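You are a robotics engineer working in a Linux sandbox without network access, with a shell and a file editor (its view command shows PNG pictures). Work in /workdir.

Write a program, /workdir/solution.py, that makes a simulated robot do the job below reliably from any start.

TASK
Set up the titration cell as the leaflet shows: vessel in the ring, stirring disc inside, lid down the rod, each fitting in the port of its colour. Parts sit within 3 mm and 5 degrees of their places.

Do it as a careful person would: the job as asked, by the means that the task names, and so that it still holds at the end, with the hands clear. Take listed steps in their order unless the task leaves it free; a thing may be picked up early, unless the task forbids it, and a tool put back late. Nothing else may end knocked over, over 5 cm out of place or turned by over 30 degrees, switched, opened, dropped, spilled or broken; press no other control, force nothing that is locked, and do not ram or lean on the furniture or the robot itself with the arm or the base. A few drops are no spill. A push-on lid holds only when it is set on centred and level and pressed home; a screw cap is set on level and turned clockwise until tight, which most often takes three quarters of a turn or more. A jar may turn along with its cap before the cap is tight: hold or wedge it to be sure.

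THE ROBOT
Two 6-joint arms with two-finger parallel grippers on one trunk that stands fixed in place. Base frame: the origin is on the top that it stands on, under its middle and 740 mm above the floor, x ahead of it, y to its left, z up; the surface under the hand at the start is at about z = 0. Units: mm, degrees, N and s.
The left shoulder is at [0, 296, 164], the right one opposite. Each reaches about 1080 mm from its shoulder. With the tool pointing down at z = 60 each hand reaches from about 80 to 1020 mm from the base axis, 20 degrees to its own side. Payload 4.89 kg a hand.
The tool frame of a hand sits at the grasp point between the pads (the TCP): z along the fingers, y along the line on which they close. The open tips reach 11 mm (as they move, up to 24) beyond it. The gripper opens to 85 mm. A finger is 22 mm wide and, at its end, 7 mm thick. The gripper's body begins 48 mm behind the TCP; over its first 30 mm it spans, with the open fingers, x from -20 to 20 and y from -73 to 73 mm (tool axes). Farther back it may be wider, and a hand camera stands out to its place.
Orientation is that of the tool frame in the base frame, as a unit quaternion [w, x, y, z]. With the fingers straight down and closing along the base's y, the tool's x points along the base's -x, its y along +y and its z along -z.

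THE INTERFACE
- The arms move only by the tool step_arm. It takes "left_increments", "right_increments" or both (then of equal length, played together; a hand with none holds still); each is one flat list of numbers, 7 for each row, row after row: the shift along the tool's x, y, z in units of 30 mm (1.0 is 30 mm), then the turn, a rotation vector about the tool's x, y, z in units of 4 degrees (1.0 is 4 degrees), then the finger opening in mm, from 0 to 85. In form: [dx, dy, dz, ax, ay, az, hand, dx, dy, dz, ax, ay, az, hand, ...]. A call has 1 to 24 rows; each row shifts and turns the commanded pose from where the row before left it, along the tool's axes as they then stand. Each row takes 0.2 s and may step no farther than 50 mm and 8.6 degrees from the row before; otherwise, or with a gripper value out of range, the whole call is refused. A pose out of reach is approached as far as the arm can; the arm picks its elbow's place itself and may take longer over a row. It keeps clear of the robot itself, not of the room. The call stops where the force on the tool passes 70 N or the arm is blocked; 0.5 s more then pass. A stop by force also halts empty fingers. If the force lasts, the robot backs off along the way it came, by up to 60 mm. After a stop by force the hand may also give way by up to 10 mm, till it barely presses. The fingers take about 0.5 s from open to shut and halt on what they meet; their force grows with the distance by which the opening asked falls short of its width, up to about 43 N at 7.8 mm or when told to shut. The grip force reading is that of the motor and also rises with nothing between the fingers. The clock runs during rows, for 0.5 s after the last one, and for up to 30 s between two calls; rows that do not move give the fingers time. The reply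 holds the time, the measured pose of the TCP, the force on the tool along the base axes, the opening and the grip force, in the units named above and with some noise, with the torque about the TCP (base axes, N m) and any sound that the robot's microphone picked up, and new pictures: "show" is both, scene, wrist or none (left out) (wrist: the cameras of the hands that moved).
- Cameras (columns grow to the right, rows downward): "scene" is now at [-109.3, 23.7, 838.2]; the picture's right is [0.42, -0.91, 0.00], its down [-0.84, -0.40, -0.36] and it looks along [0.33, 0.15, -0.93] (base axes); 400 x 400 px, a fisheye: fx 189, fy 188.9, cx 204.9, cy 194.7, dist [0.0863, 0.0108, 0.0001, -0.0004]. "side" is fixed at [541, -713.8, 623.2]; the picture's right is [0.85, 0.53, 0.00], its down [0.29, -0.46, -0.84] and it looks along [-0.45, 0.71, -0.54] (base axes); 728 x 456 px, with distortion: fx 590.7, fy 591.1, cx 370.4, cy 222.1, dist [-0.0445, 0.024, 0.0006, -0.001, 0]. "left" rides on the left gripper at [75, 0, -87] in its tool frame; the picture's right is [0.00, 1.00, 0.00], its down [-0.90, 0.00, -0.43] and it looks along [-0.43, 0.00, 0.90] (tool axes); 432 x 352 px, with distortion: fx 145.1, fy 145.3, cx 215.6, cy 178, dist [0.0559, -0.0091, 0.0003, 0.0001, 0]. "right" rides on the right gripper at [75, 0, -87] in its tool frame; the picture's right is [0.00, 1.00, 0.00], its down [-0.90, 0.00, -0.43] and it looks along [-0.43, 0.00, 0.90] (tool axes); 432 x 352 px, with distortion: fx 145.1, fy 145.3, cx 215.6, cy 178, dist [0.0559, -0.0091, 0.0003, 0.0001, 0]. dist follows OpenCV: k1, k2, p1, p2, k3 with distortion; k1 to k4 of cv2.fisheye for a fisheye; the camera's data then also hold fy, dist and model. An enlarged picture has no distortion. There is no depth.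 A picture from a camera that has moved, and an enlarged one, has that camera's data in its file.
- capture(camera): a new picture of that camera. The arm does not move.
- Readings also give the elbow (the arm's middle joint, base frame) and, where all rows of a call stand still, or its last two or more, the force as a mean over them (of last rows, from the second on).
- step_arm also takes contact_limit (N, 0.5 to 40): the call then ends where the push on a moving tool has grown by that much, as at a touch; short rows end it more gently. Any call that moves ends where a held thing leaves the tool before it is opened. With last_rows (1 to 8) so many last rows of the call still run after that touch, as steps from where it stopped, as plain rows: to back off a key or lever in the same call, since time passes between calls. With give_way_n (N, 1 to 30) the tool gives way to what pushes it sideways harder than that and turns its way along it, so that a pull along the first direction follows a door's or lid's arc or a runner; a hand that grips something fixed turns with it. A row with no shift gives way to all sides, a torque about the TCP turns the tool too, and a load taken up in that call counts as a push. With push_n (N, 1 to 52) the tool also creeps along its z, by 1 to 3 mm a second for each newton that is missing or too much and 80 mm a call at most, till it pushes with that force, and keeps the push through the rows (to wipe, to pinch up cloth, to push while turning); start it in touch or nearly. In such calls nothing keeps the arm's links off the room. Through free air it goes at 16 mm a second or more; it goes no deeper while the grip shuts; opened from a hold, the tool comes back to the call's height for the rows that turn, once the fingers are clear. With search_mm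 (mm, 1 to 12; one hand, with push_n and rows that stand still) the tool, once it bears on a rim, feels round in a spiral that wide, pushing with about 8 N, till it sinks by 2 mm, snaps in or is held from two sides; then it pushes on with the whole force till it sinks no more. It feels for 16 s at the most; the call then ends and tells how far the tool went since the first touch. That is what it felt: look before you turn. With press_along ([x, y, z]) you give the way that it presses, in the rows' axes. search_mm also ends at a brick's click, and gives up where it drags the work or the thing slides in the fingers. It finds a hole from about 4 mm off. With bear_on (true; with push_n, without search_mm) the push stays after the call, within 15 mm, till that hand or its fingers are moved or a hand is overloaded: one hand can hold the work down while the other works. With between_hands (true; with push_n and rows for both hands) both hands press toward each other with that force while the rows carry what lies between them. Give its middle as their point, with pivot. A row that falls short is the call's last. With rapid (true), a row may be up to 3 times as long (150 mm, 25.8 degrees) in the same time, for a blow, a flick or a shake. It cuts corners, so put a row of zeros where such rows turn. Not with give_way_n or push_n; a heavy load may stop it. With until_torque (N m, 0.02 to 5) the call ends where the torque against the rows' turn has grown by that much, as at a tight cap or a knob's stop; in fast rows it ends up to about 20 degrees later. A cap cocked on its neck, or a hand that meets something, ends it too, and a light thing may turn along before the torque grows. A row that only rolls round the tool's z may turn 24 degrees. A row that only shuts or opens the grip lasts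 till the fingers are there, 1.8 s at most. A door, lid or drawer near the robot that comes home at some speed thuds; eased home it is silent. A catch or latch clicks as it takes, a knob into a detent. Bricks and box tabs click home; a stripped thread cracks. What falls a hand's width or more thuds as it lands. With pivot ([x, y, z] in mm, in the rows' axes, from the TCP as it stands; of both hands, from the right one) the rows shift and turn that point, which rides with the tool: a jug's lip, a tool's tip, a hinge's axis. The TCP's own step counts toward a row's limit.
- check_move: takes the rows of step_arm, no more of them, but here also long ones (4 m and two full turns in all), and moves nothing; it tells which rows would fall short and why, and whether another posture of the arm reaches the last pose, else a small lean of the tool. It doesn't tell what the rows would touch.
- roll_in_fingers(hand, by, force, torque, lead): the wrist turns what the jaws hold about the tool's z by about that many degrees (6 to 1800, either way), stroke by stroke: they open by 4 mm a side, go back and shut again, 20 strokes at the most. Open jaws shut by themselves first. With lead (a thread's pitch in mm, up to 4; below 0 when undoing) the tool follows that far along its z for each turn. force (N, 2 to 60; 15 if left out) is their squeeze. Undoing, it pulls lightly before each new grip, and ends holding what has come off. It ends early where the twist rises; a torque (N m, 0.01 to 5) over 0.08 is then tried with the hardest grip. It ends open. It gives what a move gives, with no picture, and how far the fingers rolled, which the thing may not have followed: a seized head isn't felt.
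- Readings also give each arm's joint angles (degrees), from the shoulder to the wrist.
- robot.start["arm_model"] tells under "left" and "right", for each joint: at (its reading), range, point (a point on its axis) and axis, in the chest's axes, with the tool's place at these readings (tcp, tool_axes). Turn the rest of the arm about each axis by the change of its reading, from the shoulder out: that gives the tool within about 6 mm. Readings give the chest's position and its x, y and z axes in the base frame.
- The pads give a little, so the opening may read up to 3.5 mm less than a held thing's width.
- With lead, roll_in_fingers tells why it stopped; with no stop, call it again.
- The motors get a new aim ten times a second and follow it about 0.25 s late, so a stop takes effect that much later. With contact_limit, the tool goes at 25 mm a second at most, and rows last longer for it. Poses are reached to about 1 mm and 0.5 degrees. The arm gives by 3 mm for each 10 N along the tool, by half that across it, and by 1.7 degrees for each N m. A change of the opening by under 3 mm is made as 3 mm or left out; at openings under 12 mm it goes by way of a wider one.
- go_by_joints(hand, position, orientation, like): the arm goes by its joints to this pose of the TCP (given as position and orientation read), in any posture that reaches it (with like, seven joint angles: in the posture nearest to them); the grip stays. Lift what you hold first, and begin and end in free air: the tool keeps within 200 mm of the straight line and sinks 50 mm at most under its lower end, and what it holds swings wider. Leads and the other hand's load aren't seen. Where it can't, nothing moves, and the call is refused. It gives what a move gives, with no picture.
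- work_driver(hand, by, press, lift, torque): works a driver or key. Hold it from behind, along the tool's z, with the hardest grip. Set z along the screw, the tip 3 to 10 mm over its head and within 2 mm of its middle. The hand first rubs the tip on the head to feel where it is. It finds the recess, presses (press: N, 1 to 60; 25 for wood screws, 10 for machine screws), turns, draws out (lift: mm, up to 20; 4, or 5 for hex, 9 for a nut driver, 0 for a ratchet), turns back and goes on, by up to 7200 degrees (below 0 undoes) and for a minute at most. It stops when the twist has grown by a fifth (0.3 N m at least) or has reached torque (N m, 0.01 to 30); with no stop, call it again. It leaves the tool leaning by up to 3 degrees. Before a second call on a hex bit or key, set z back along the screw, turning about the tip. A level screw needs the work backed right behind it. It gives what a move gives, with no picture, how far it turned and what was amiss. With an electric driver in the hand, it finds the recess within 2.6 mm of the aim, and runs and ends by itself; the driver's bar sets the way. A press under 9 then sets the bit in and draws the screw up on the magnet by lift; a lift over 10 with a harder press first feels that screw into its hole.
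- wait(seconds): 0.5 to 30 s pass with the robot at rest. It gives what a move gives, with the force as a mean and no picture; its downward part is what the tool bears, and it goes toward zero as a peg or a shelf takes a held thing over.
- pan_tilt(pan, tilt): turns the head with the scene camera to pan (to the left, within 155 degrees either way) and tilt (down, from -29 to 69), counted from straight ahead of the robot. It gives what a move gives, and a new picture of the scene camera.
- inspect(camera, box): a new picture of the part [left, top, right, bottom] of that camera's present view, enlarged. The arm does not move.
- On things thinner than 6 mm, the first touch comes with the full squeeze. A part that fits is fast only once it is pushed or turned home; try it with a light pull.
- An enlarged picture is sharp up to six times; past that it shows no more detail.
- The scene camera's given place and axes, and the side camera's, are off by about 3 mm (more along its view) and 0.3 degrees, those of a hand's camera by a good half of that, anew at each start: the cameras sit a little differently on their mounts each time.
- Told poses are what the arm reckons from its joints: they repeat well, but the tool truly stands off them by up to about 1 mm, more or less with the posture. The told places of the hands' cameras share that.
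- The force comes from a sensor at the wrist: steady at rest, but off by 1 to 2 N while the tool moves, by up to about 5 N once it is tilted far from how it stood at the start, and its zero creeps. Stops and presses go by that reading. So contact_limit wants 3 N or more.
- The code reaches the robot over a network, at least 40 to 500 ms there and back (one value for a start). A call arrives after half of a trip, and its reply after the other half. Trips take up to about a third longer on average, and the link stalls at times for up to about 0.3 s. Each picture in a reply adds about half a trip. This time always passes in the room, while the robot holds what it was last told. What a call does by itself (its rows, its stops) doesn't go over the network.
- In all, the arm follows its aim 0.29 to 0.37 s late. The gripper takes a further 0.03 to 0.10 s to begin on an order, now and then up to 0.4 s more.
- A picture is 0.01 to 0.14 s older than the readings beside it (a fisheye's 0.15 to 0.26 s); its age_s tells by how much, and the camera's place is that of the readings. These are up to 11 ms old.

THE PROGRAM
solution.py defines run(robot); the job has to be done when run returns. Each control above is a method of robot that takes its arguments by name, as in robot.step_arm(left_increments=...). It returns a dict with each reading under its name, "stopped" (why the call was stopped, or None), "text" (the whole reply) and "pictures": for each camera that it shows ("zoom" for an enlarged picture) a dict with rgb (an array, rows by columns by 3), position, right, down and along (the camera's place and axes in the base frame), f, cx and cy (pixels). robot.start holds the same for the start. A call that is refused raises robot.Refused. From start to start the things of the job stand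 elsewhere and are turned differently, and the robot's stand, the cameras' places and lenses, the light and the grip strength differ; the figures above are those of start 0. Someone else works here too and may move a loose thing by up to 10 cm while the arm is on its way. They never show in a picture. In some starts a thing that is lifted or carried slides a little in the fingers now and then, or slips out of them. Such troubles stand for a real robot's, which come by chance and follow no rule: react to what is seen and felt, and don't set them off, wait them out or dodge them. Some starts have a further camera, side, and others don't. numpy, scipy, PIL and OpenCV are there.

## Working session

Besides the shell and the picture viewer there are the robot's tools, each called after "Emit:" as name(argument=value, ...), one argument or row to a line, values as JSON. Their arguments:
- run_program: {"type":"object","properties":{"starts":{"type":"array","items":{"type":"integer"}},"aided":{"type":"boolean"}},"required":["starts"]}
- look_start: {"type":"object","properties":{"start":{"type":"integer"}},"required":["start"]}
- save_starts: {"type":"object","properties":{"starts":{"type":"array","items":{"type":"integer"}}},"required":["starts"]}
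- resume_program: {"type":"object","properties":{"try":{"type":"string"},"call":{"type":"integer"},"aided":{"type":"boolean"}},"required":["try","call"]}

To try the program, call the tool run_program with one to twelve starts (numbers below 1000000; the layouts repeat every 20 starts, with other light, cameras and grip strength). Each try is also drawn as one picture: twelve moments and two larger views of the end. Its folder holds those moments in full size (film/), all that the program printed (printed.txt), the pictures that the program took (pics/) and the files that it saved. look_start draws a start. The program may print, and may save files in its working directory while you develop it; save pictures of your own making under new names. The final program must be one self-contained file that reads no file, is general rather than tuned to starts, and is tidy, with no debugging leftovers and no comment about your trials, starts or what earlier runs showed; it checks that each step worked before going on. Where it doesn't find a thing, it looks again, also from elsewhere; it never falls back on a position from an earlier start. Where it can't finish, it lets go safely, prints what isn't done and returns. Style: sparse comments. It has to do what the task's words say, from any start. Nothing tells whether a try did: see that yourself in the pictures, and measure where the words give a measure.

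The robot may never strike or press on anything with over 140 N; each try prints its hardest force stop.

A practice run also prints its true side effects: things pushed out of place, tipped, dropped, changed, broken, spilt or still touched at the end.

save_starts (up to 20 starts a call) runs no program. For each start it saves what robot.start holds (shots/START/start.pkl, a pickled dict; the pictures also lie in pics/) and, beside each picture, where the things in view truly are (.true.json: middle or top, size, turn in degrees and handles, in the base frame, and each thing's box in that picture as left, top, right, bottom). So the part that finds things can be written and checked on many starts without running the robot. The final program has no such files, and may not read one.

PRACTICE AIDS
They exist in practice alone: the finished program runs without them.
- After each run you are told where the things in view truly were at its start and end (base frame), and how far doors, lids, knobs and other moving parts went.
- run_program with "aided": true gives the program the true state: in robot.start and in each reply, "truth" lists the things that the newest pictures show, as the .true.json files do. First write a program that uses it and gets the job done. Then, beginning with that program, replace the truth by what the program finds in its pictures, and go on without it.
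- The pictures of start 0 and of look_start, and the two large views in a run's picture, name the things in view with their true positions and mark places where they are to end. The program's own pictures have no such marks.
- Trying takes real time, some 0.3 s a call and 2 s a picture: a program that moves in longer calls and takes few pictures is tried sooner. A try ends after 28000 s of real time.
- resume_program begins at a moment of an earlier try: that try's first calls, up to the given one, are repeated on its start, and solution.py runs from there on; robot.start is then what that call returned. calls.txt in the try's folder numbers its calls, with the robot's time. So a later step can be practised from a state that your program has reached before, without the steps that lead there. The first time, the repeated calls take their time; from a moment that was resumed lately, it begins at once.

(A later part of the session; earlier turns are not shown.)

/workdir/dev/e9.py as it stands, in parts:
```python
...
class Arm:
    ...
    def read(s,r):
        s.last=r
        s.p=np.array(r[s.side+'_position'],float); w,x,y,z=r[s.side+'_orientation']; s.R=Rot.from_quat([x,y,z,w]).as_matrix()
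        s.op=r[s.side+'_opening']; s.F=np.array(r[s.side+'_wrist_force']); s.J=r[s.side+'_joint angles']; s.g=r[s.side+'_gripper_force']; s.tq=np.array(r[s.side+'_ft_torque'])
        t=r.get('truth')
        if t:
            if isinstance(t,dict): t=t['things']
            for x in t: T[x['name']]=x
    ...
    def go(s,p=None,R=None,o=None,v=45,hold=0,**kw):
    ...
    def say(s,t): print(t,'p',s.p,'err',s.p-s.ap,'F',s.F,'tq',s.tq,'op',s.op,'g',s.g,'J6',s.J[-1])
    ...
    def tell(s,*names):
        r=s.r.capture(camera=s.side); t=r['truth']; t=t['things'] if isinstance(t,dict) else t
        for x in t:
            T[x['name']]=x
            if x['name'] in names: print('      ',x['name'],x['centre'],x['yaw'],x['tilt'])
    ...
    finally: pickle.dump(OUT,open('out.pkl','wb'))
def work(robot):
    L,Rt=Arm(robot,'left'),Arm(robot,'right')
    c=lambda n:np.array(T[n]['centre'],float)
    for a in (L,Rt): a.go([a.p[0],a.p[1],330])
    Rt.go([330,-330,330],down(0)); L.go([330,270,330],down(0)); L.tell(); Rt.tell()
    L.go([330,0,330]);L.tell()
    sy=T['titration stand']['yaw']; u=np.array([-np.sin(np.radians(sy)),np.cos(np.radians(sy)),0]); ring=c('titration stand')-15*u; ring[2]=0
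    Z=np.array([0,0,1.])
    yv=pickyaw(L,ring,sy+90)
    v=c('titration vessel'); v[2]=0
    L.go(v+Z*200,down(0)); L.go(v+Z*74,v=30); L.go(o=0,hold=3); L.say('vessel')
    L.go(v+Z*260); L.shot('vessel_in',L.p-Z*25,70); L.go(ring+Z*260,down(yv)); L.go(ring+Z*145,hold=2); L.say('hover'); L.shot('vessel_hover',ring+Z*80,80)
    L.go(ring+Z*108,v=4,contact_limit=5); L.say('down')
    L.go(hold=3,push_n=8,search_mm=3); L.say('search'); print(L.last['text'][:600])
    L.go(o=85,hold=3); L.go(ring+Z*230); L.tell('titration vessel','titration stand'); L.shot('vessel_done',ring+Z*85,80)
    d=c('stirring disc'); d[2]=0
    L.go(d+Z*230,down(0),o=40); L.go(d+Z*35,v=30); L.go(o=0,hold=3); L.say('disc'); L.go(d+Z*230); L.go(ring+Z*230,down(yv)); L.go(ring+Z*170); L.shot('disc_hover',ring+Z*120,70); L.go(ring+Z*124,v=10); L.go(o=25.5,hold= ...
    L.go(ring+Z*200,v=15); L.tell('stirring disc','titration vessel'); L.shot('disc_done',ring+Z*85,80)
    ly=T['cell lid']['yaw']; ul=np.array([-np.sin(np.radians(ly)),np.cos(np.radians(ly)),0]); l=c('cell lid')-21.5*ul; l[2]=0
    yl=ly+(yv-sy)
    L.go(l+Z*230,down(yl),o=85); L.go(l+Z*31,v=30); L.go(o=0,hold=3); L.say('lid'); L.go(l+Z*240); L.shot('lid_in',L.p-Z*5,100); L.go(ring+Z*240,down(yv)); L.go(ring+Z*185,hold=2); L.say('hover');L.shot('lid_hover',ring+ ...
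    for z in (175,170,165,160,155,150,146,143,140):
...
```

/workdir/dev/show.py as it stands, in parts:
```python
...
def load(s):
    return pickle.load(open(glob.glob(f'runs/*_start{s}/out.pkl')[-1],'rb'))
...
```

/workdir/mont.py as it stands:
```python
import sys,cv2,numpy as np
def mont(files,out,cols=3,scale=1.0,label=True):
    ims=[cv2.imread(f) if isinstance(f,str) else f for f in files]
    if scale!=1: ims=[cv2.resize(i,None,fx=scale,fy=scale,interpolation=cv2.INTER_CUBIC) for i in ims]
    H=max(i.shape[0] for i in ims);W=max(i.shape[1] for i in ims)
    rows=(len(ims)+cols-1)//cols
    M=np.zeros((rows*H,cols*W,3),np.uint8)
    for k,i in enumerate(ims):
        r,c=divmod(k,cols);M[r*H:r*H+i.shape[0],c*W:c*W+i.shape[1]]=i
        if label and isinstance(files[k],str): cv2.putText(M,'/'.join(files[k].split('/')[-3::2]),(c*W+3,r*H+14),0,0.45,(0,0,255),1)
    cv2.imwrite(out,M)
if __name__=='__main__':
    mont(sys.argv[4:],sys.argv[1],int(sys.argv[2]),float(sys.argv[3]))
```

View /workdir/v/a.png

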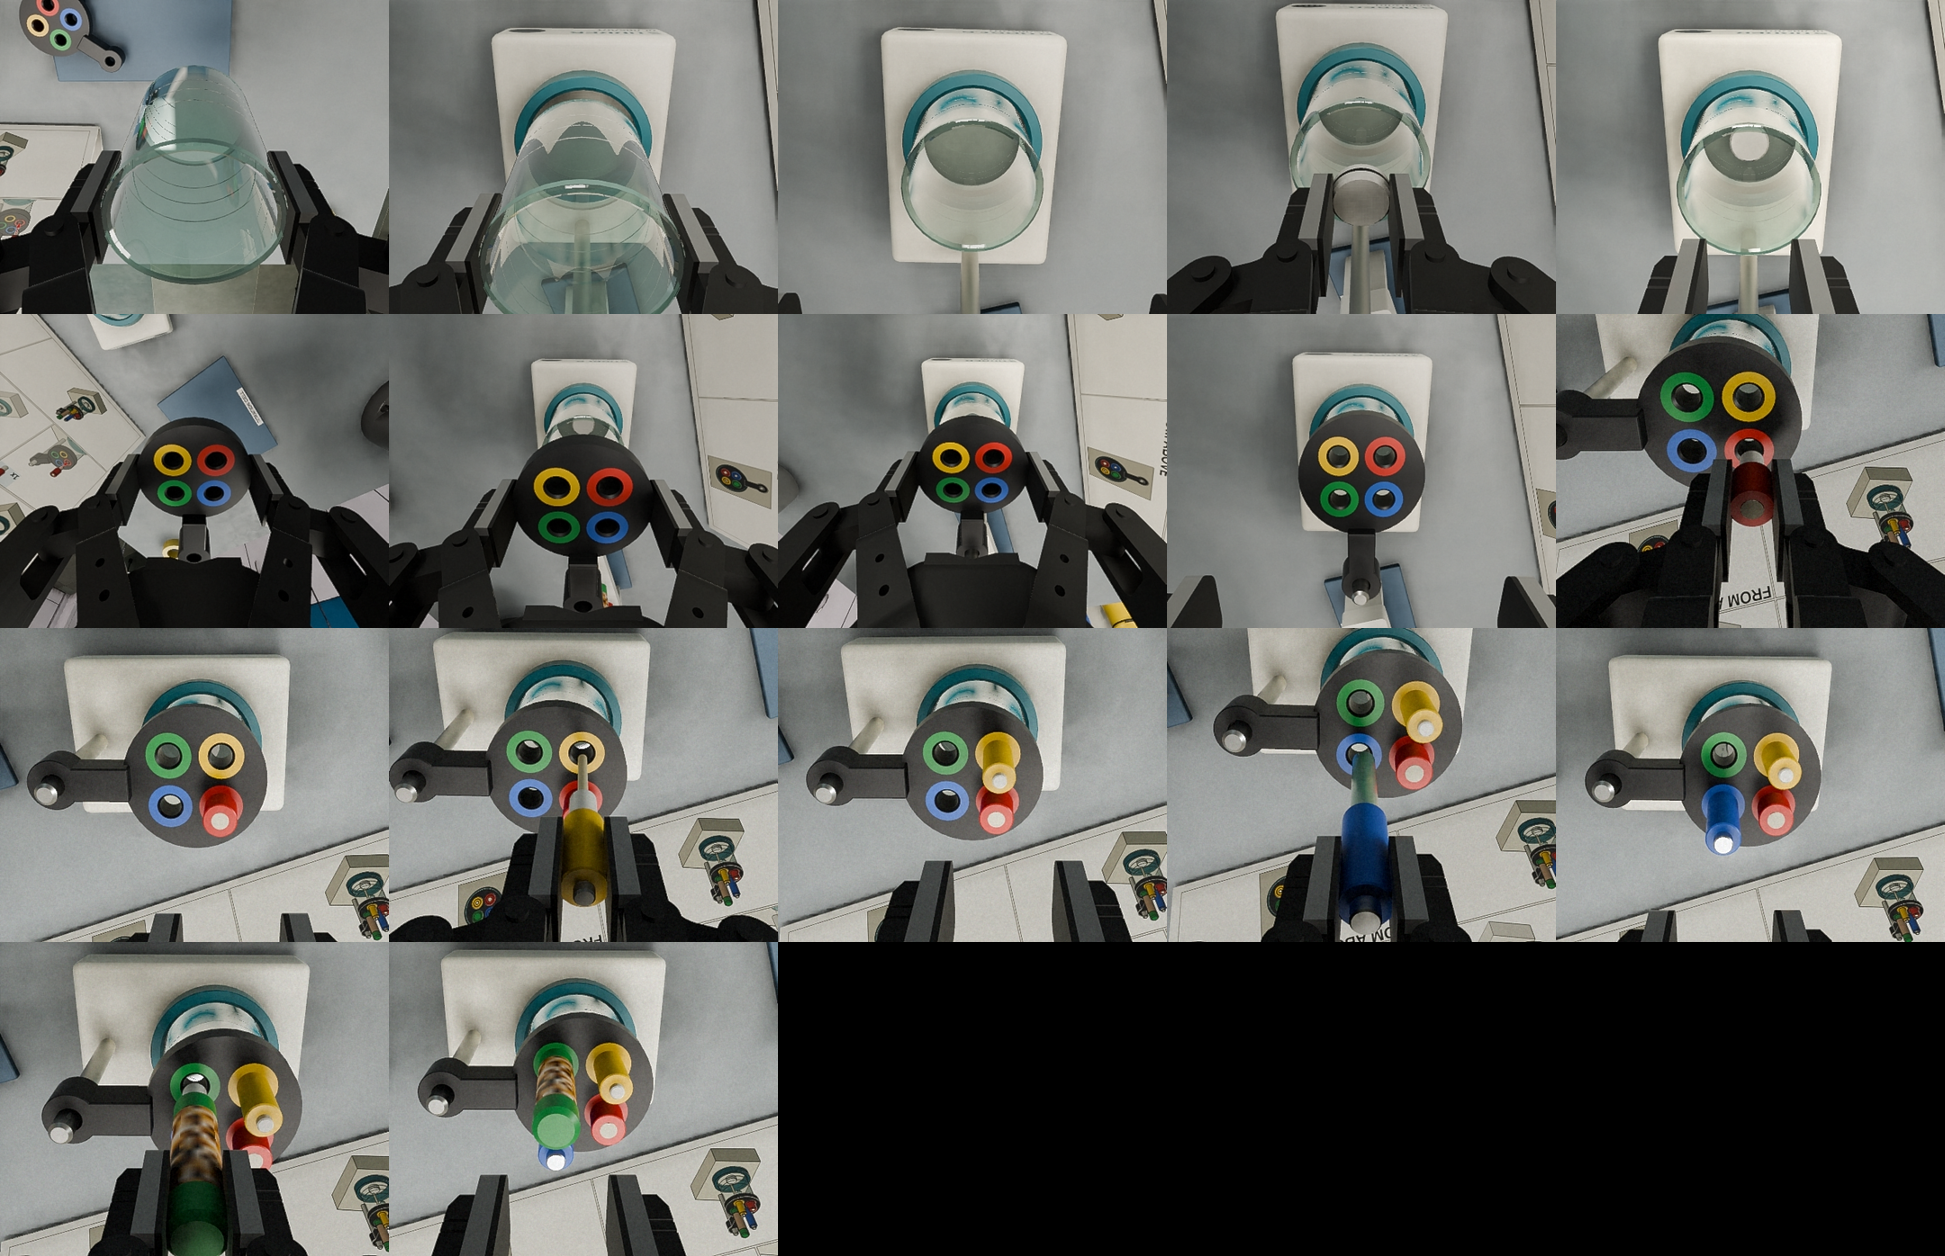

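View /workdir/runs/015_start18/film.png

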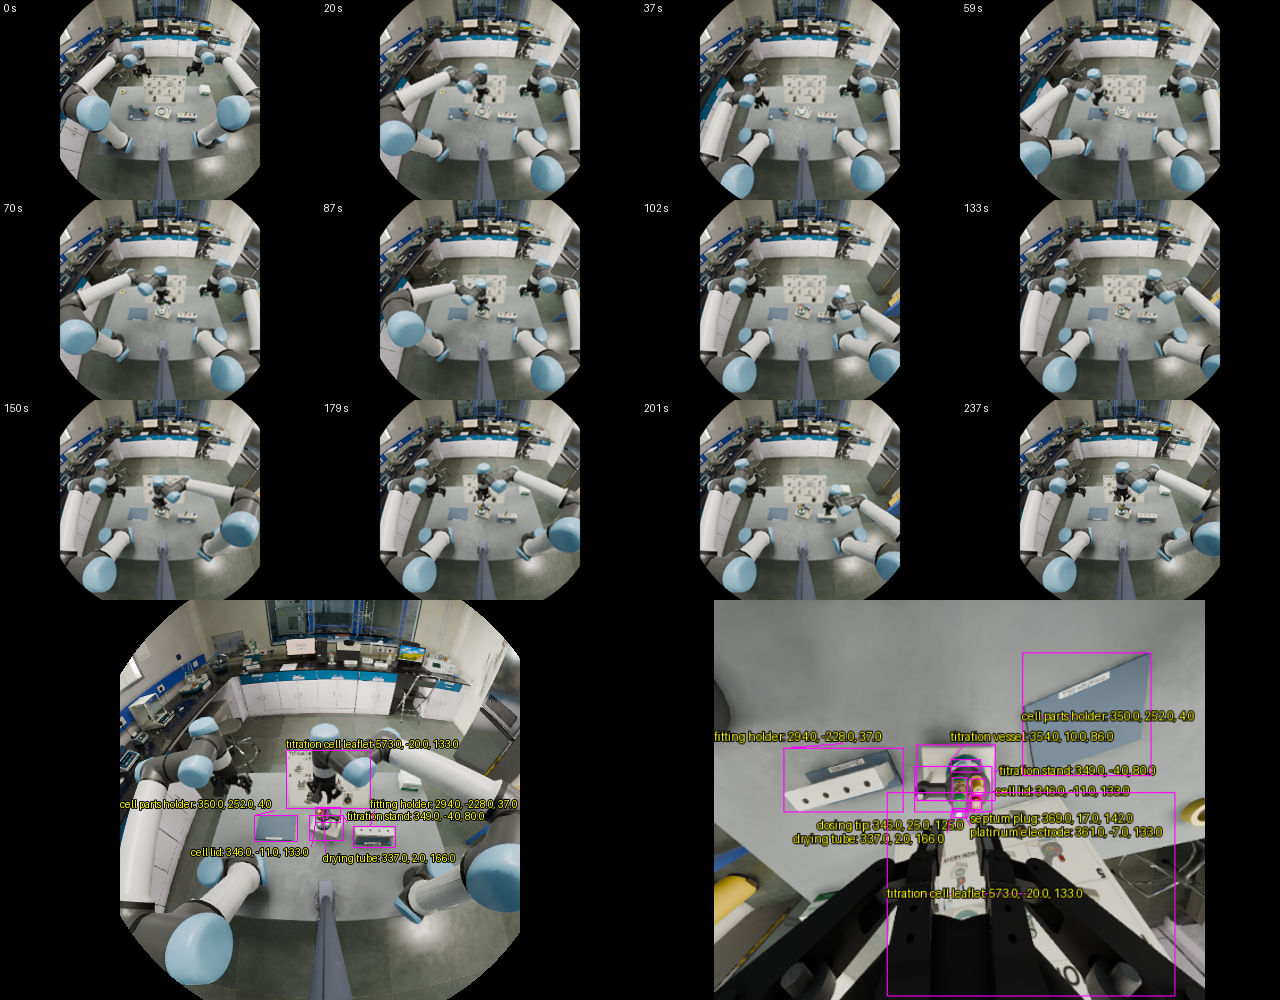

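```bash
cd /workdir && cut -c1-150 runs/015_start18/calls.txt | sed -n 50,85p; python3 - <<'E'
import sys,pickle; sys.path.insert(0,'.')
from mont import mont
o=pickle.load(open('runs/012_start18/out.pkl','rb'))
print(list(o)); mont([o[k][0]['rgb'][...,::-1] for k in o],'v/a.png',5,0.9)
E
```

```text
50 84.2 s step_arm
51 85.3 s step_arm
52 85.4 s capture
53 85.5 s inspect
54 87.2 s step_arm
55 87.2 s capture
56 89.5 s step_arm
57 90.9 s step_arm
58 91.0 s capture
59 91.1 s inspect
60 94.8 s step_arm
61 97.8 s step_arm
62 99.8 s step_arm
63 101.5 s step_arm
64 102.7 s step_arm
65 104.5 s step_arm
66 107.9 s step_arm
67 109.7 s step_arm
68 109.8 s inspect
69 111.5 s step_arm
70 123.0 s step_arm
71 123.1 s capture
72 125.2 s step_arm
73 125.3 s capture
74 127.5 s step_arm
75 128.9 s step_arm
76 129.0 s capture
77 129.2 s inspect
78 132.6 s step_arm
79 134.6 s step_arm
80 136.4 s step_arm
81 138.2 s step_arm
82 139.8 s step_arm
83 143.2 s step_arm
84 144.8 s step_arm
85 145.0 s inspect
['vessel', 'vessel2', 'vessel3', 'disc', 'disc2', 'disc2s', 'disc3', 'lid', 'lid2s', 'lid3s', 'septum plug0', 'septum plug', 'septum plugs', 'septum plug2', 'dosing tip0', 'dosing tip', 'dosing tips', 'dosing tip2', 'platinum electrode0', 'platinum electrode', 'platinum electrodes', 'platinum electrode2', 'drying tube0', 'drying tube', 'drying tubes', 'drying tube2', 'end']
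```

View /workdir/v/a.png

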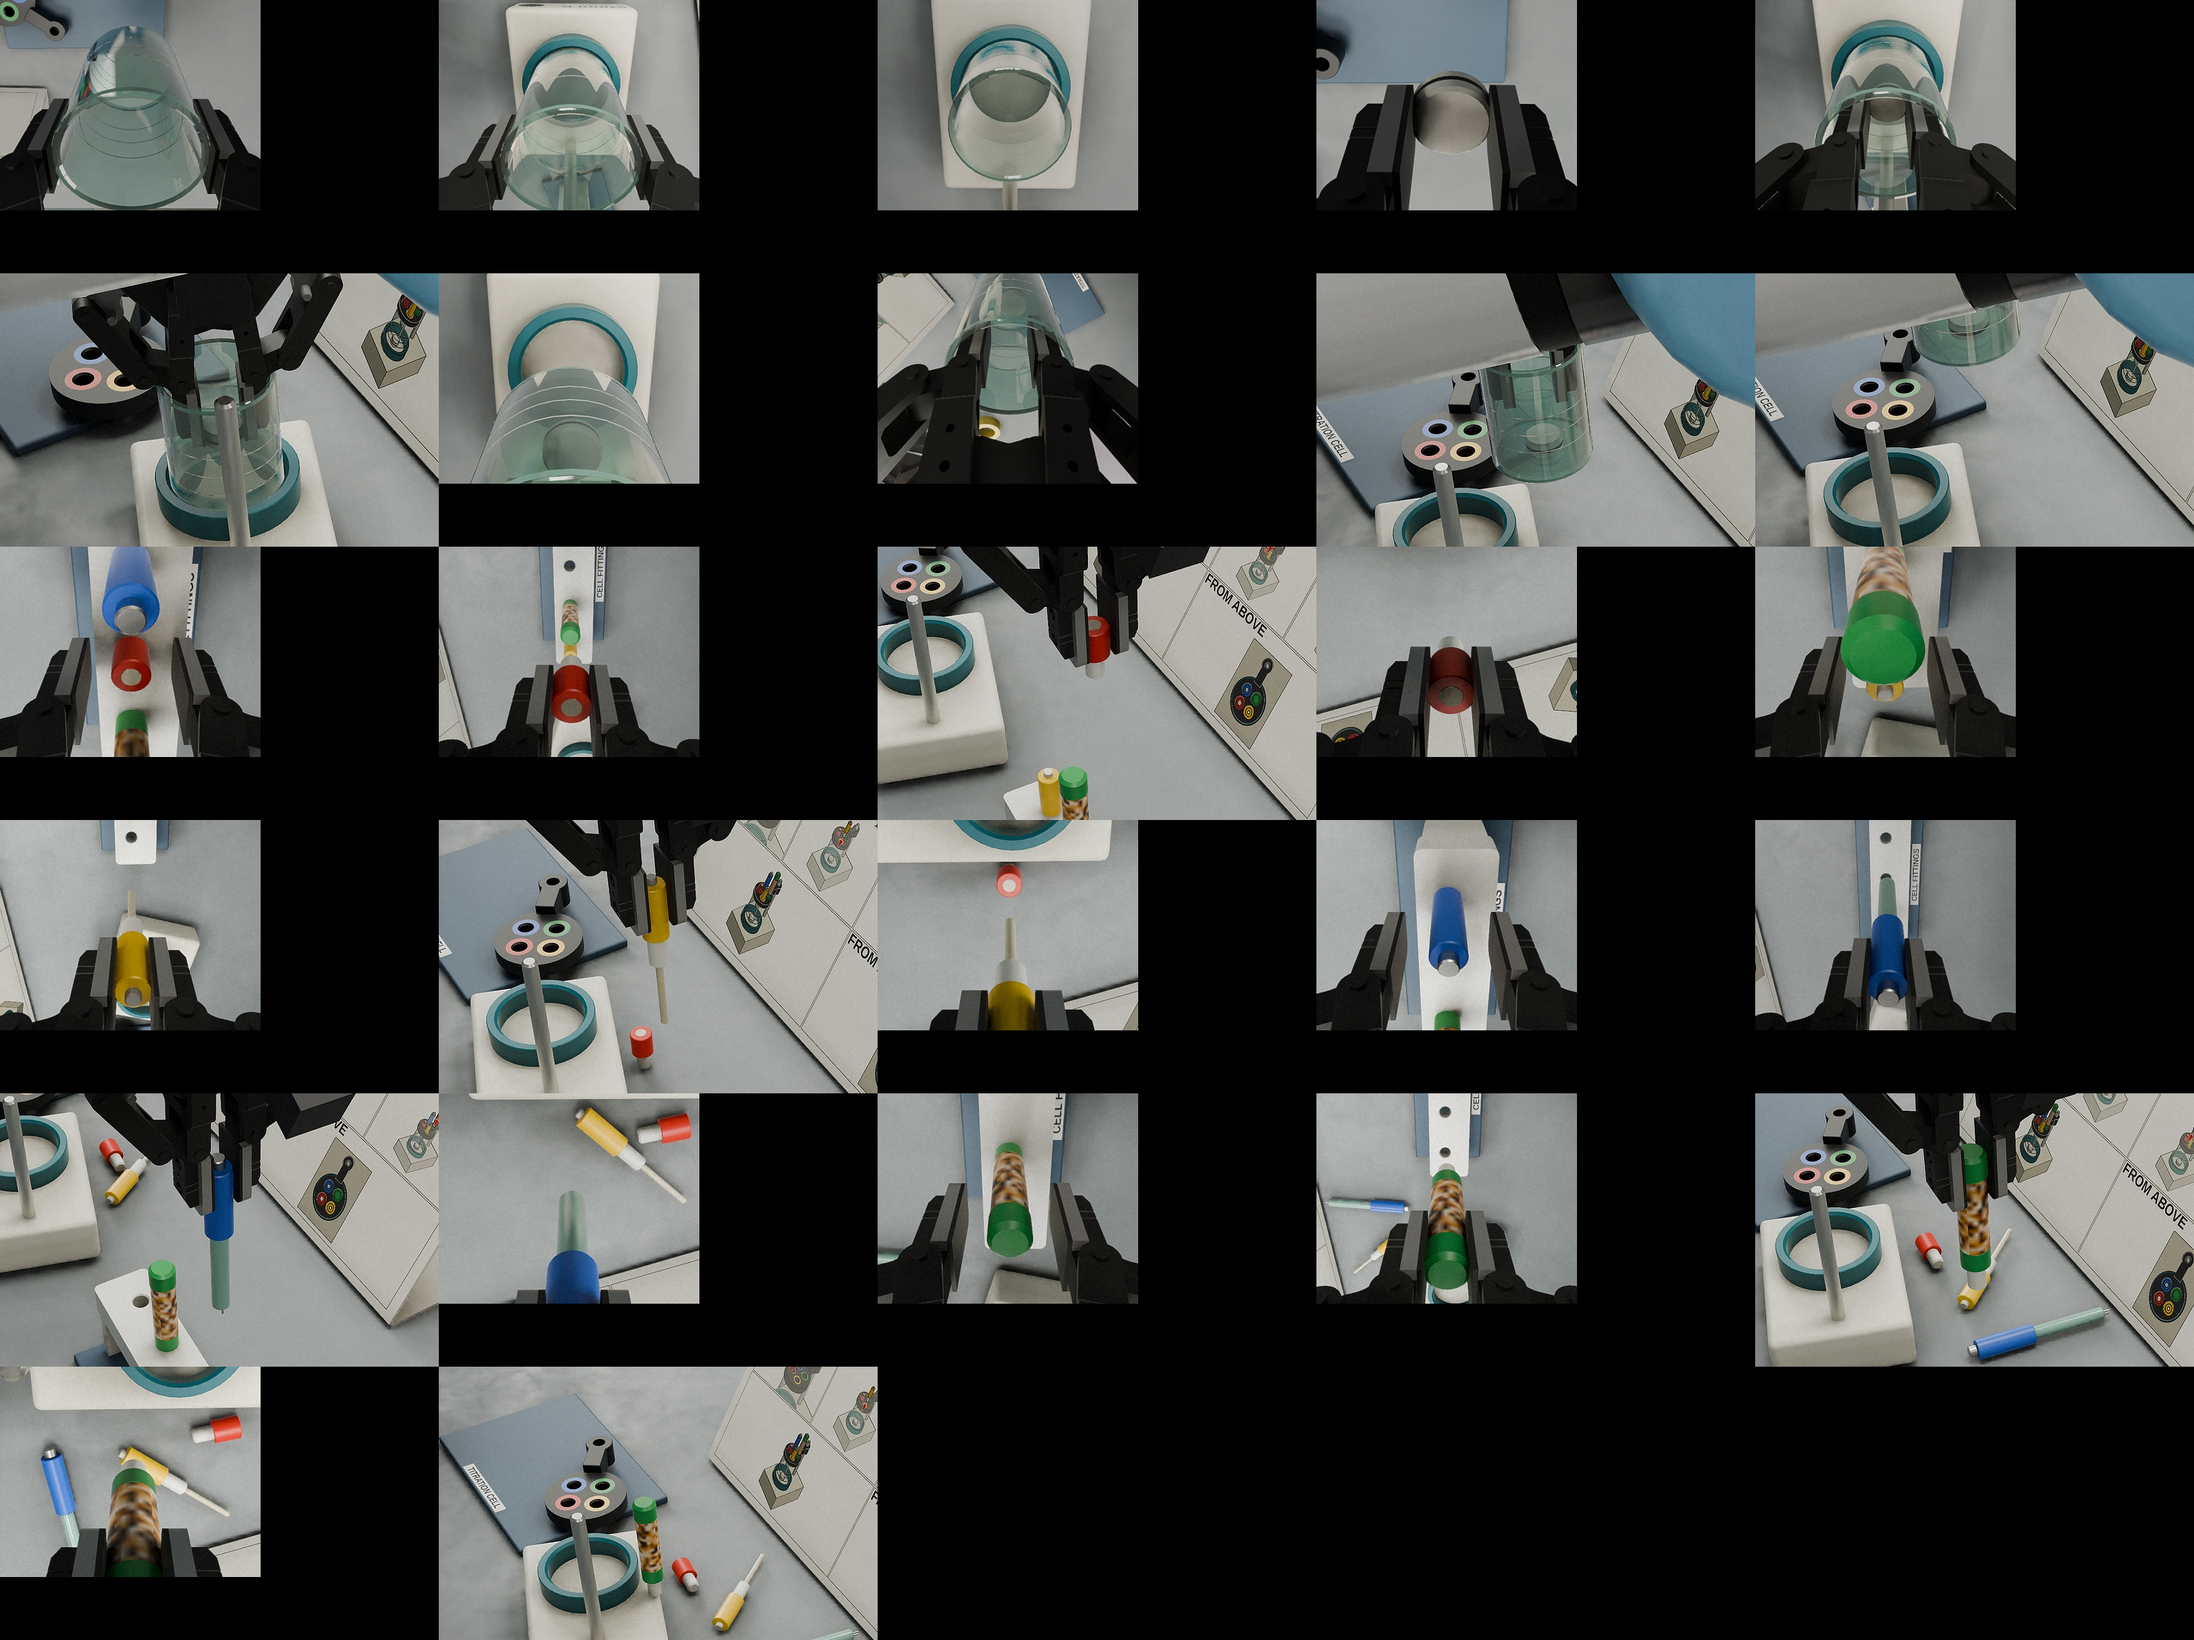

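```bash
cd /workdir && python3 - <<'E'
s=open('dev/e9.py').read()
s=s[:s.index('def work(robot):')]
open('dev/lib1.py','w').write(s)
open('solution.py','w').write(s+'''
def work(robot):
    a=Arm(robot,'right'); a.o=0
    Z=np.array([0,0,1.]); port=np.array([369.0,16.7,0])
    a.go(port+Z*181,hold=2); a.say('h')
    for z in range(179,157,-1):
        r=a.go(port+Z*z,hold=3); a.say(str(z)); print('      mean',r.get('right_mean force'), r.get('sound'))
        if z%3==0: a.tell('septum plug','cell lid')
    a.go(port+Z*164,hold=2); a.say('back'); a.tell('septum plug','cell lid')
    for z in range(165,175,1):
        r=a.go(port+Z*z,hold=3); a.say(str(z)); print('      mean',r.get('right_mean force'), r.get('sound'))
    a.tell('septum plug','cell lid')
    print(r.keys())
''')
E
```

```text
(no output)
```

Emit:
resume_program(
  try="015_start18",
  call=67,
  aided=true,
)

```text
start 18: the program ran to its end; ended at 165 s after 43 calls; force stops 0; side effects: tc plug is still touched; picture: runs/016_start18/film.png
truly, at the start (base frame, mm): titration stand middle [348.0, -4.0, 80.0], turned 160.0 degrees; titration vessel middle [378.0, 312.0, 48.0], turned -89.0 degrees; stirring disc middle [312.0, 312.0, 13.0], turned -89.0 degrees; cell lid middle [363.0, 188.0, 22.0], turned -35.0 degrees; septum plug middle [297.0, -250.0, 76.0], turned -95.0 degrees; dosing tip middle [303.0, -166.0, 61.0], turned -95.0 degrees; platinum electrode middle [293.0, -291.0, 69.0], turned -95.0 degrees; drying tube middle [300.0, -208.0, 102.0], turned -95.0 degrees; titration cell leaflet middle [573.0, -20.0, 133.0], turned -91.0 degrees; cell parts holder middle [350.0, 252.0, 4.0], turned -89.0 degrees; fitting holder middle [294.0, -228.0, 37.0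], turned -95.0 degrees; lens wipe box middle [640.0, -510.0, 35.0], turned -97.0 degrees
truly, at the end (base frame, mm): titration stand middle [348.0, -4.0, 80.0], turned 160.0 degrees; titration vessel middle [352.0, 9.0, 86.0], turned 160.0 degrees; stirring disc middle [353.0, 10.0, 55.0], turned 161.0 degrees; cell lid middle [346.0, -11.0, 143.0], turned 160.0 degrees; septum plug middle [369.0, 16.0, 151.0], turned -179.0 degrees; dosing tip middle [303.0, -166.0, 61.0], turned -95.0 degrees; platinum electrode middle [293.0, -291.0, 69.0], turned -95.0 degrees; drying tube middle [300.0, -208.0, 102.0], turned -95.0 degrees; titration cell leaflet middle [573.0, -20.0, 133.0], turned -91.0 degrees; fitting holder middle [294.0, -228.0, 37.0], turned -95.0 degrees; cell parts holder middle [350.0, 252.0, 4.0], turned -89.0 degrees
-0.79, 48.19] None
back p [369.4  16.8 162.3] err [ 0.4  0.1 -1.7] F [ 2.1  2.1 45.8] tq [-0.29  0.02  0.02] op 15.7 g 39.7 J6 60.4
       cell lid [346.0, -11.0, 132.0] 160.0 0
       septum plug [370.0, 17.0, 140.0] -179.0 0
   note: None [ 0.2  0.2 -2.7] | time: 150.5
165 p [369.2  16.9 162.3] err [0. 0. 0.] F [ 2.   0.4 43.7] tq [-0.29  0.    0.03] op 15.7 g 40.2 J6 60.4
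      mean [2.12, 0.34, 43.68] None
   note: None [-0.3 -0.1 -3.7] | time: 152.1
166 p [368.7  16.6 162.3] err [0. 0. 0.] F [ 3.5  3.2 33.9] tq [-0.13 -0.13  0.01] op 15.7 g 39.9 J6 60.4
      mean [3.6, 3.4, 34.38] None
   note: None [-0.5 -0.2 -4.7] | time: 153.7
167 p [368.5  16.5 162.3] err [0. 0. 0.] F [ 2.4  2.2 24.9] tq [-0.06 -0.16  0.01] op 15.7 g 39.4 J6 60.4
      mean [2.58, 2.45, 25.25] None
   note: None [-0.7 -0.3 -5.6] | time: 155.3
168 p [368.3  16.4 162.4] err [0. 0. 0.] F [ 4.7  4.8 10.5] tq [ 0.02 -0.24  0.11] op 15.7 g 39.3 J6 60.3
      mean [4.75, 4.74, 11.17] None
   note: None [-1.4 -0.1 -5.3] | time: 156.9
169 p [367.6  16.6 163.7] err [0. 0. 0.] F [ 2.1  5.8 -1.5] tq [ 0.13 -0.2   0.  ] op 15.7 g 39.8 J6 60.3
      mean [2.41, 5.38, -1.35] None
170 p [368.5  16.1 169.7] err [-0.5 -0.6 -0.3] F [-0.3  4.3 -1.9] tq [ 0.   -0.29 -0.05] op 15.7 g 40.0 J6 60.3
      mean [-0.06, 4.26, -1.67] None
171 p [368.9  16.  170.8] err [-0.1 -0.7 -0.2] F [ 0.4  4.3 -1.6] tq [-0.02 -0.2  -0.05] op 15.7 g 40.0 J6 60.3
      mean [0.06, 4.23, -1.64] None
172 p [368.7  15.9 171.9] err [-0.3 -0.8 -0.1] F [ 0.   4.  -1.5] tq [ 0.02 -0.23 -0.05] op 15.7 g 40.5 J6 60.3
      mean [-0.04, 3.83, -1.49] None
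173 p [368.7  15.9 172. ] err [-0.3 -0.8 -1. ] F [ 0.1  3.6 -1.4] tq [ 0.06 -0.25 -0.05] op 15.7 g 39.7 J6 60.3
      mean [0.07, 3.71, -1.3] None
174 p [368.9  16.  173.7] err [-0.1 -0.7 -0.3] F [ 0.5  3.9 -1.8] tq [ 0.03 -0.18 -0.04] op 15.7 g 39.7 J6 60.3
      mean [0.97, 4.14, -1.88] None
       cell lid [346.0, -11.0, 143.0] 160.0 1
       septum plug [369.0, 16.0, 151.0] -179.0 0
dict_keys(['stopped', 'text', 'time', 'left_position', 'left_orientation', 'left_wrist_force', 'left_mean force', 'left_ft_torque', 'left_opening', 'left_gripper_force', 'left_joint angles', 'left_elbow', 'right_position', 'right_orientation', 'right_wrist_force', 'right_mean force', 'right_ft_torque', 'right_opening', 'right_gripper_force', 'right_joint angles', 'right_elbow', "right joints allow a turn about the tool's z of", 'chest position', 'chest axes', 'head pan, tilt', 'truth', 'pictures'])
```

```bash
cd /workdir && cut -c1-170 runs/016_start18/printed.txt | head -90
```

```text
h p [369.   16.6 181.3] err [ 0.  -0.1  0.3] F [-0.3  1.4  0.7] tq [-0.21 -0.03  0.01] op 15.7 g 39.4 J6 60.3
179 p [369.2  16.5 179.3] err [ 0.2 -0.2  0.3] F [-0.9  0.   1. ] tq [ 0.   -0.12  0.01] op 15.7 g 39.8 J6 60.3
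      mean [-0.83, 0.28, 1.06] None
178 p [369.   16.6 178.1] err [ 0.  -0.1  0.1] F [-0.6  0.3  1. ] tq [-0.03 -0.09  0.  ] op 15.7 g 39.4 J6 60.3
      mean [-0.9, 0.22, 0.95] None
177 p [369.   16.7 177.3] err [0.  0.  0.3] F [-0.6  0.1  0.7] tq [-0.01 -0.09  0.  ] op 15.7 g 39.8 J6 60.3
      mean [-0.72, 0.15, 0.82] None
       cell lid [346.0, -11.0, 133.0] 160.0 0
       septum plug [369.0, 17.0, 153.0] -178.0 0
176 p [369.2  16.5 176.1] err [ 0.2 -0.2  0.1] F [-0.7  0.3  1. ] tq [-0.05 -0.09  0.01] op 15.7 g 40.1 J6 60.3
      mean [-0.59, 0.22, 1.0] None
175 p [369.2  16.5 176.1] err [ 0.2 -0.2  1.1] F [-0.8  0.1  3.5] tq [-0.06 -0.07  0.  ] op 15.7 g 40.1 J6 60.3
      mean [-0.78, 0.02, 3.04] None
174 p [369.3  16.6 176.1] err [ 0.3 -0.1  2.1] F [-1.2 -0.3  5.8] tq [-0.05 -0.08  0.  ] op 15.7 g 40.4 J6 60.3
      mean [-1.02, -0.26, 5.62] None
       cell lid [346.0, -11.0, 133.0] 160.0 0
       septum plug [369.0, 17.0, 152.0] -178.0 0
173 p [369.2  16.8 175.3] err [0.2 0.1 2.3] F [-1.4  0.   5.5] tq [-0.1  -0.11  0.  ] op 15.7 g 39.9 J6 60.3
      mean [-1.29, 0.06, 5.69] None
   note: None [0.5 0.5 2.7] | time: 124.3
172 p [369.5  17.2 174.7] err [0. 0. 0.] F [-1.7  0.4  6.6] tq [-0.15 -0.12  0.01] op 15.7 g 40.0 J6 60.3
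      mean [-1.65, 0.31, 6.47] None
171 p [369.2  16.5 173.2] err [ 0.2 -0.2  2.2] F [-0.7  1.5 11.6] tq [-0.11 -0.18  0.  ] op 15.7 g 39.8 J6 60.3
      mean [-0.96, 1.35, 11.42] None
       cell lid [346.0, -11.0, 132.0] 160.0 0
       septum plug [370.0, 17.0, 149.0] -178.0 0
170 p [369.2  16.6 172.1] err [ 0.2 -0.1  2.1] F [-0.1  1.  11.6] tq [-0.06 -0.08  0.  ] op 15.7 g 39.6 J6 60.3
      mean [-0.95, 0.45, 11.75] None
   note: None [ 0.2 -0.1  2.7] | time: 129.3
169 p [369.2  16.6 171.7] err [0. 0. 0.] F [-0.8  1.3 12.7] tq [-0.14 -0.13  0.01] op 15.7 g 39.4 J6 60.3
      mean [-1.08, 0.57, 12.48] None
168 p [369.4  16.9 169.7] err [0.4 0.2 1.7] F [ 0.   0.4 16.6] tq [-0.03 -0.03  0.  ] op 15.7 g 39.9 J6 60.3
      mean [-0.28, 0.24, 17.0] None
       cell lid [346.0, -11.0, 133.0] 160.0 0
       septum plug [370.0, 17.0, 146.0] -178.0 0
167 p [369.2  16.8 169.1] err [0.2 0.1 2.1] F [-0.2  0.8 18.3] tq [-0.08 -0.05  0.01] op 15.7 g 39.2 J6 60.3
      mean [-0.37, 0.93, 18.22] None
   note: None [0.2 0.2 2.8] | time: 134.2
166 p [369.2  16.9 168.8] err [0. 0. 0.] F [-0.7  0.5 19.1] tq [-0.12 -0.08  0.01] op 15.7 g 39.6 J6 60.3
      mean [-0.7, -0.33, 19.42] None
165 p [369.4  16.9 165.1] err [0.4 0.2 0.1] F [-1.5 -0.3 18.8] tq [ 0.01 -0.13  0.  ] op 15.7 g 39.8 J6 60.3
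      mean [-1.61, -0.06, 19.0] None
       cell lid [346.0, -11.0, 133.0] 160.0 0
       septum plug [370.0, 17.0, 141.0] -178.0 0
164 p [369.5  17.1 164.1] err [0.5 0.4 0.1] F [-1.6  0.4 19.1] tq [-0.11 -0.1   0.  ] op 15.7 g 40.0 J6 60.3
      mean [-1.68, 0.15, 19.13] None
163 p [369.6  17.1 163.7] err [0.6 0.4 0.7] F [-1.2  0.5 20.6] tq [-0.17 -0.01  0.  ] op 15.7 g 40.5 J6 60.3
      mean [-1.31, 0.25, 20.47] None
162 p [369.7  17.2 163.6] err [0.7 0.5 1.6] F [-1.7  0.2 24. ] tq [-0.21  0.02 -0.02] op 15.7 g 39.9 J6 60.3
      mean [-1.74, 0.01, 23.49] None
       cell lid [346.0, -11.0, 133.0] 160.0 0
       septum plug [370.0, 17.0, 140.0] -178.0 0
   note: None [0.8 0.6 2.6] | time: 142.4
161 p [369.8  17.3 163.6] err [0. 0. 0.] F [-1.4  0.1 23.8] tq [-0.18  0.04 -0.01] op 15.7 g 40.0 J6 60.3
      mean [-1.55, 0.15, 23.89] None
   note: None [0.8 0.5 3.6] | time: 144.1
160 p [369.8  17.2 163.6] err [0. 0. 0.] F [-0.7  0.9 32.1] tq [-0.16  0.03  0.02] op 15.7 g 39.6 J6 60.3
      mean [-0.76, 0.83, 32.09] None
   note: None [0.7 0.2 3.3] | time: 145.7
159 p [369.7  16.9 162.3] err [0. 0. 0.] F [ 0.3 -0.4 39.6] tq [-0.2   0.03  0.05] op 15.7 g 40.1 J6 60.3
      mean [0.42, -0.15, 39.01] None
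       cell lid [346.0, -11.0, 132.0] 160.0 0
       septum plug [370.0, 17.0, 140.0] -179.0 0
   note: None [0.6 0.3 4.3] | time: 147.4
158 p [369.6  17.  162.3] err [0. 0. 0.] F [ 1.3 -0.8 48.3] tq [-0.3   0.06  0.05] op 15.7 g 39.4 J6 60.4
      mean [1.51, -0.79, 48.19] None
back p [369.4  16.8 162.3] err [ 0.4  0.1 -1.7] F [ 2.1  2.1 45.8] tq [-0.29  0.02  0.02] op 15.7 g 39.7 J6 60.4
       cell lid [346.0, -11.0, 132.0] 160.0 0
       septum plug [370.0, 17.0, 140.0] -179.0 0
   note: None [ 0.2  0.2 -2.7] | time: 150.5
165 p [369.2  16.9 162.3] err [0. 0. 0.] F [ 2.   0.4 43.7] tq [-0.29  0.    0.03] op 15.7 g 40.2 J6 60.4
      mean [2.12, 0.34, 43.68] None
   note: None [-0.3 -0.1 -3.7] | time: 152.1
166 p [368.7  16.6 162.3] err [0. 0. 0.] F [ 3.5  3.2 33.9] tq [-0.13 -0.13  0.01] op 15.7 g 39.9 J6 60.4
      mean [3.6, 3.4, 34.38] None
   note: None [-0.5 -0.2 -4.7] | time: 153.7
167 p [368.5  16.5 162.3] err [0. 0. 0.] F [ 2.4  2.2 24.9] tq [-0.06 -0.16  0.01] op 15.7 g 39.4 J6 60.4
      mean [2.58, 2.45, 25.25] None
   note: None [-0.7 -0.3 -5.6] | time: 155.3
168 p [368.3  16.4 162.4] err [0. 0. 0.] F [ 4.7  4.8 10.5] tq [ 0.02 -0.24  0.11] op 15.7 g 39.3 J6 60.3
      mean [4.75, 4.74, 11.17] None
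   note: None [-1.4 -0.1 -5.3] | time: 156.9
169 p [367.6  16.6 163.7] err [0. 0. 0.] F [ 2.1  5.8 -1.5] tq [ 0.13 -0.2   0.  ] op 15.7 g 39.8 J6 60.3
      mean [2.41, 5.38, -1.35] None
170 p [368.5  16.1 169.7] err [-0.5 -0.6 -0.3] F [-0.3  4.3 -1.9] tq [ 0.   -0.29 -0.05] op 15.7 g 40.0 J6 60.3
      mean [-0.06, 4.26, -1.67] None
171 p [368.9  16.  170.8] err [-0.1 -0.7 -0.2] F [ 0.4  4.3 -1.6] tq [-0.02 -0.2  -0.05] op 15.7 g 40.0 J6 60.3
      mean [0.06, 4.23, -1.64] None
172 p [368.7  15.9 171.9] err [-0.3 -0.8 -0.1] F [ 0.   4.  -1.5] tq [ 0.02 -0.23 -0.05] op 15.7 g 40.5 J6 60.3
      mean [-0.04, 3.83, -1.49] None
```

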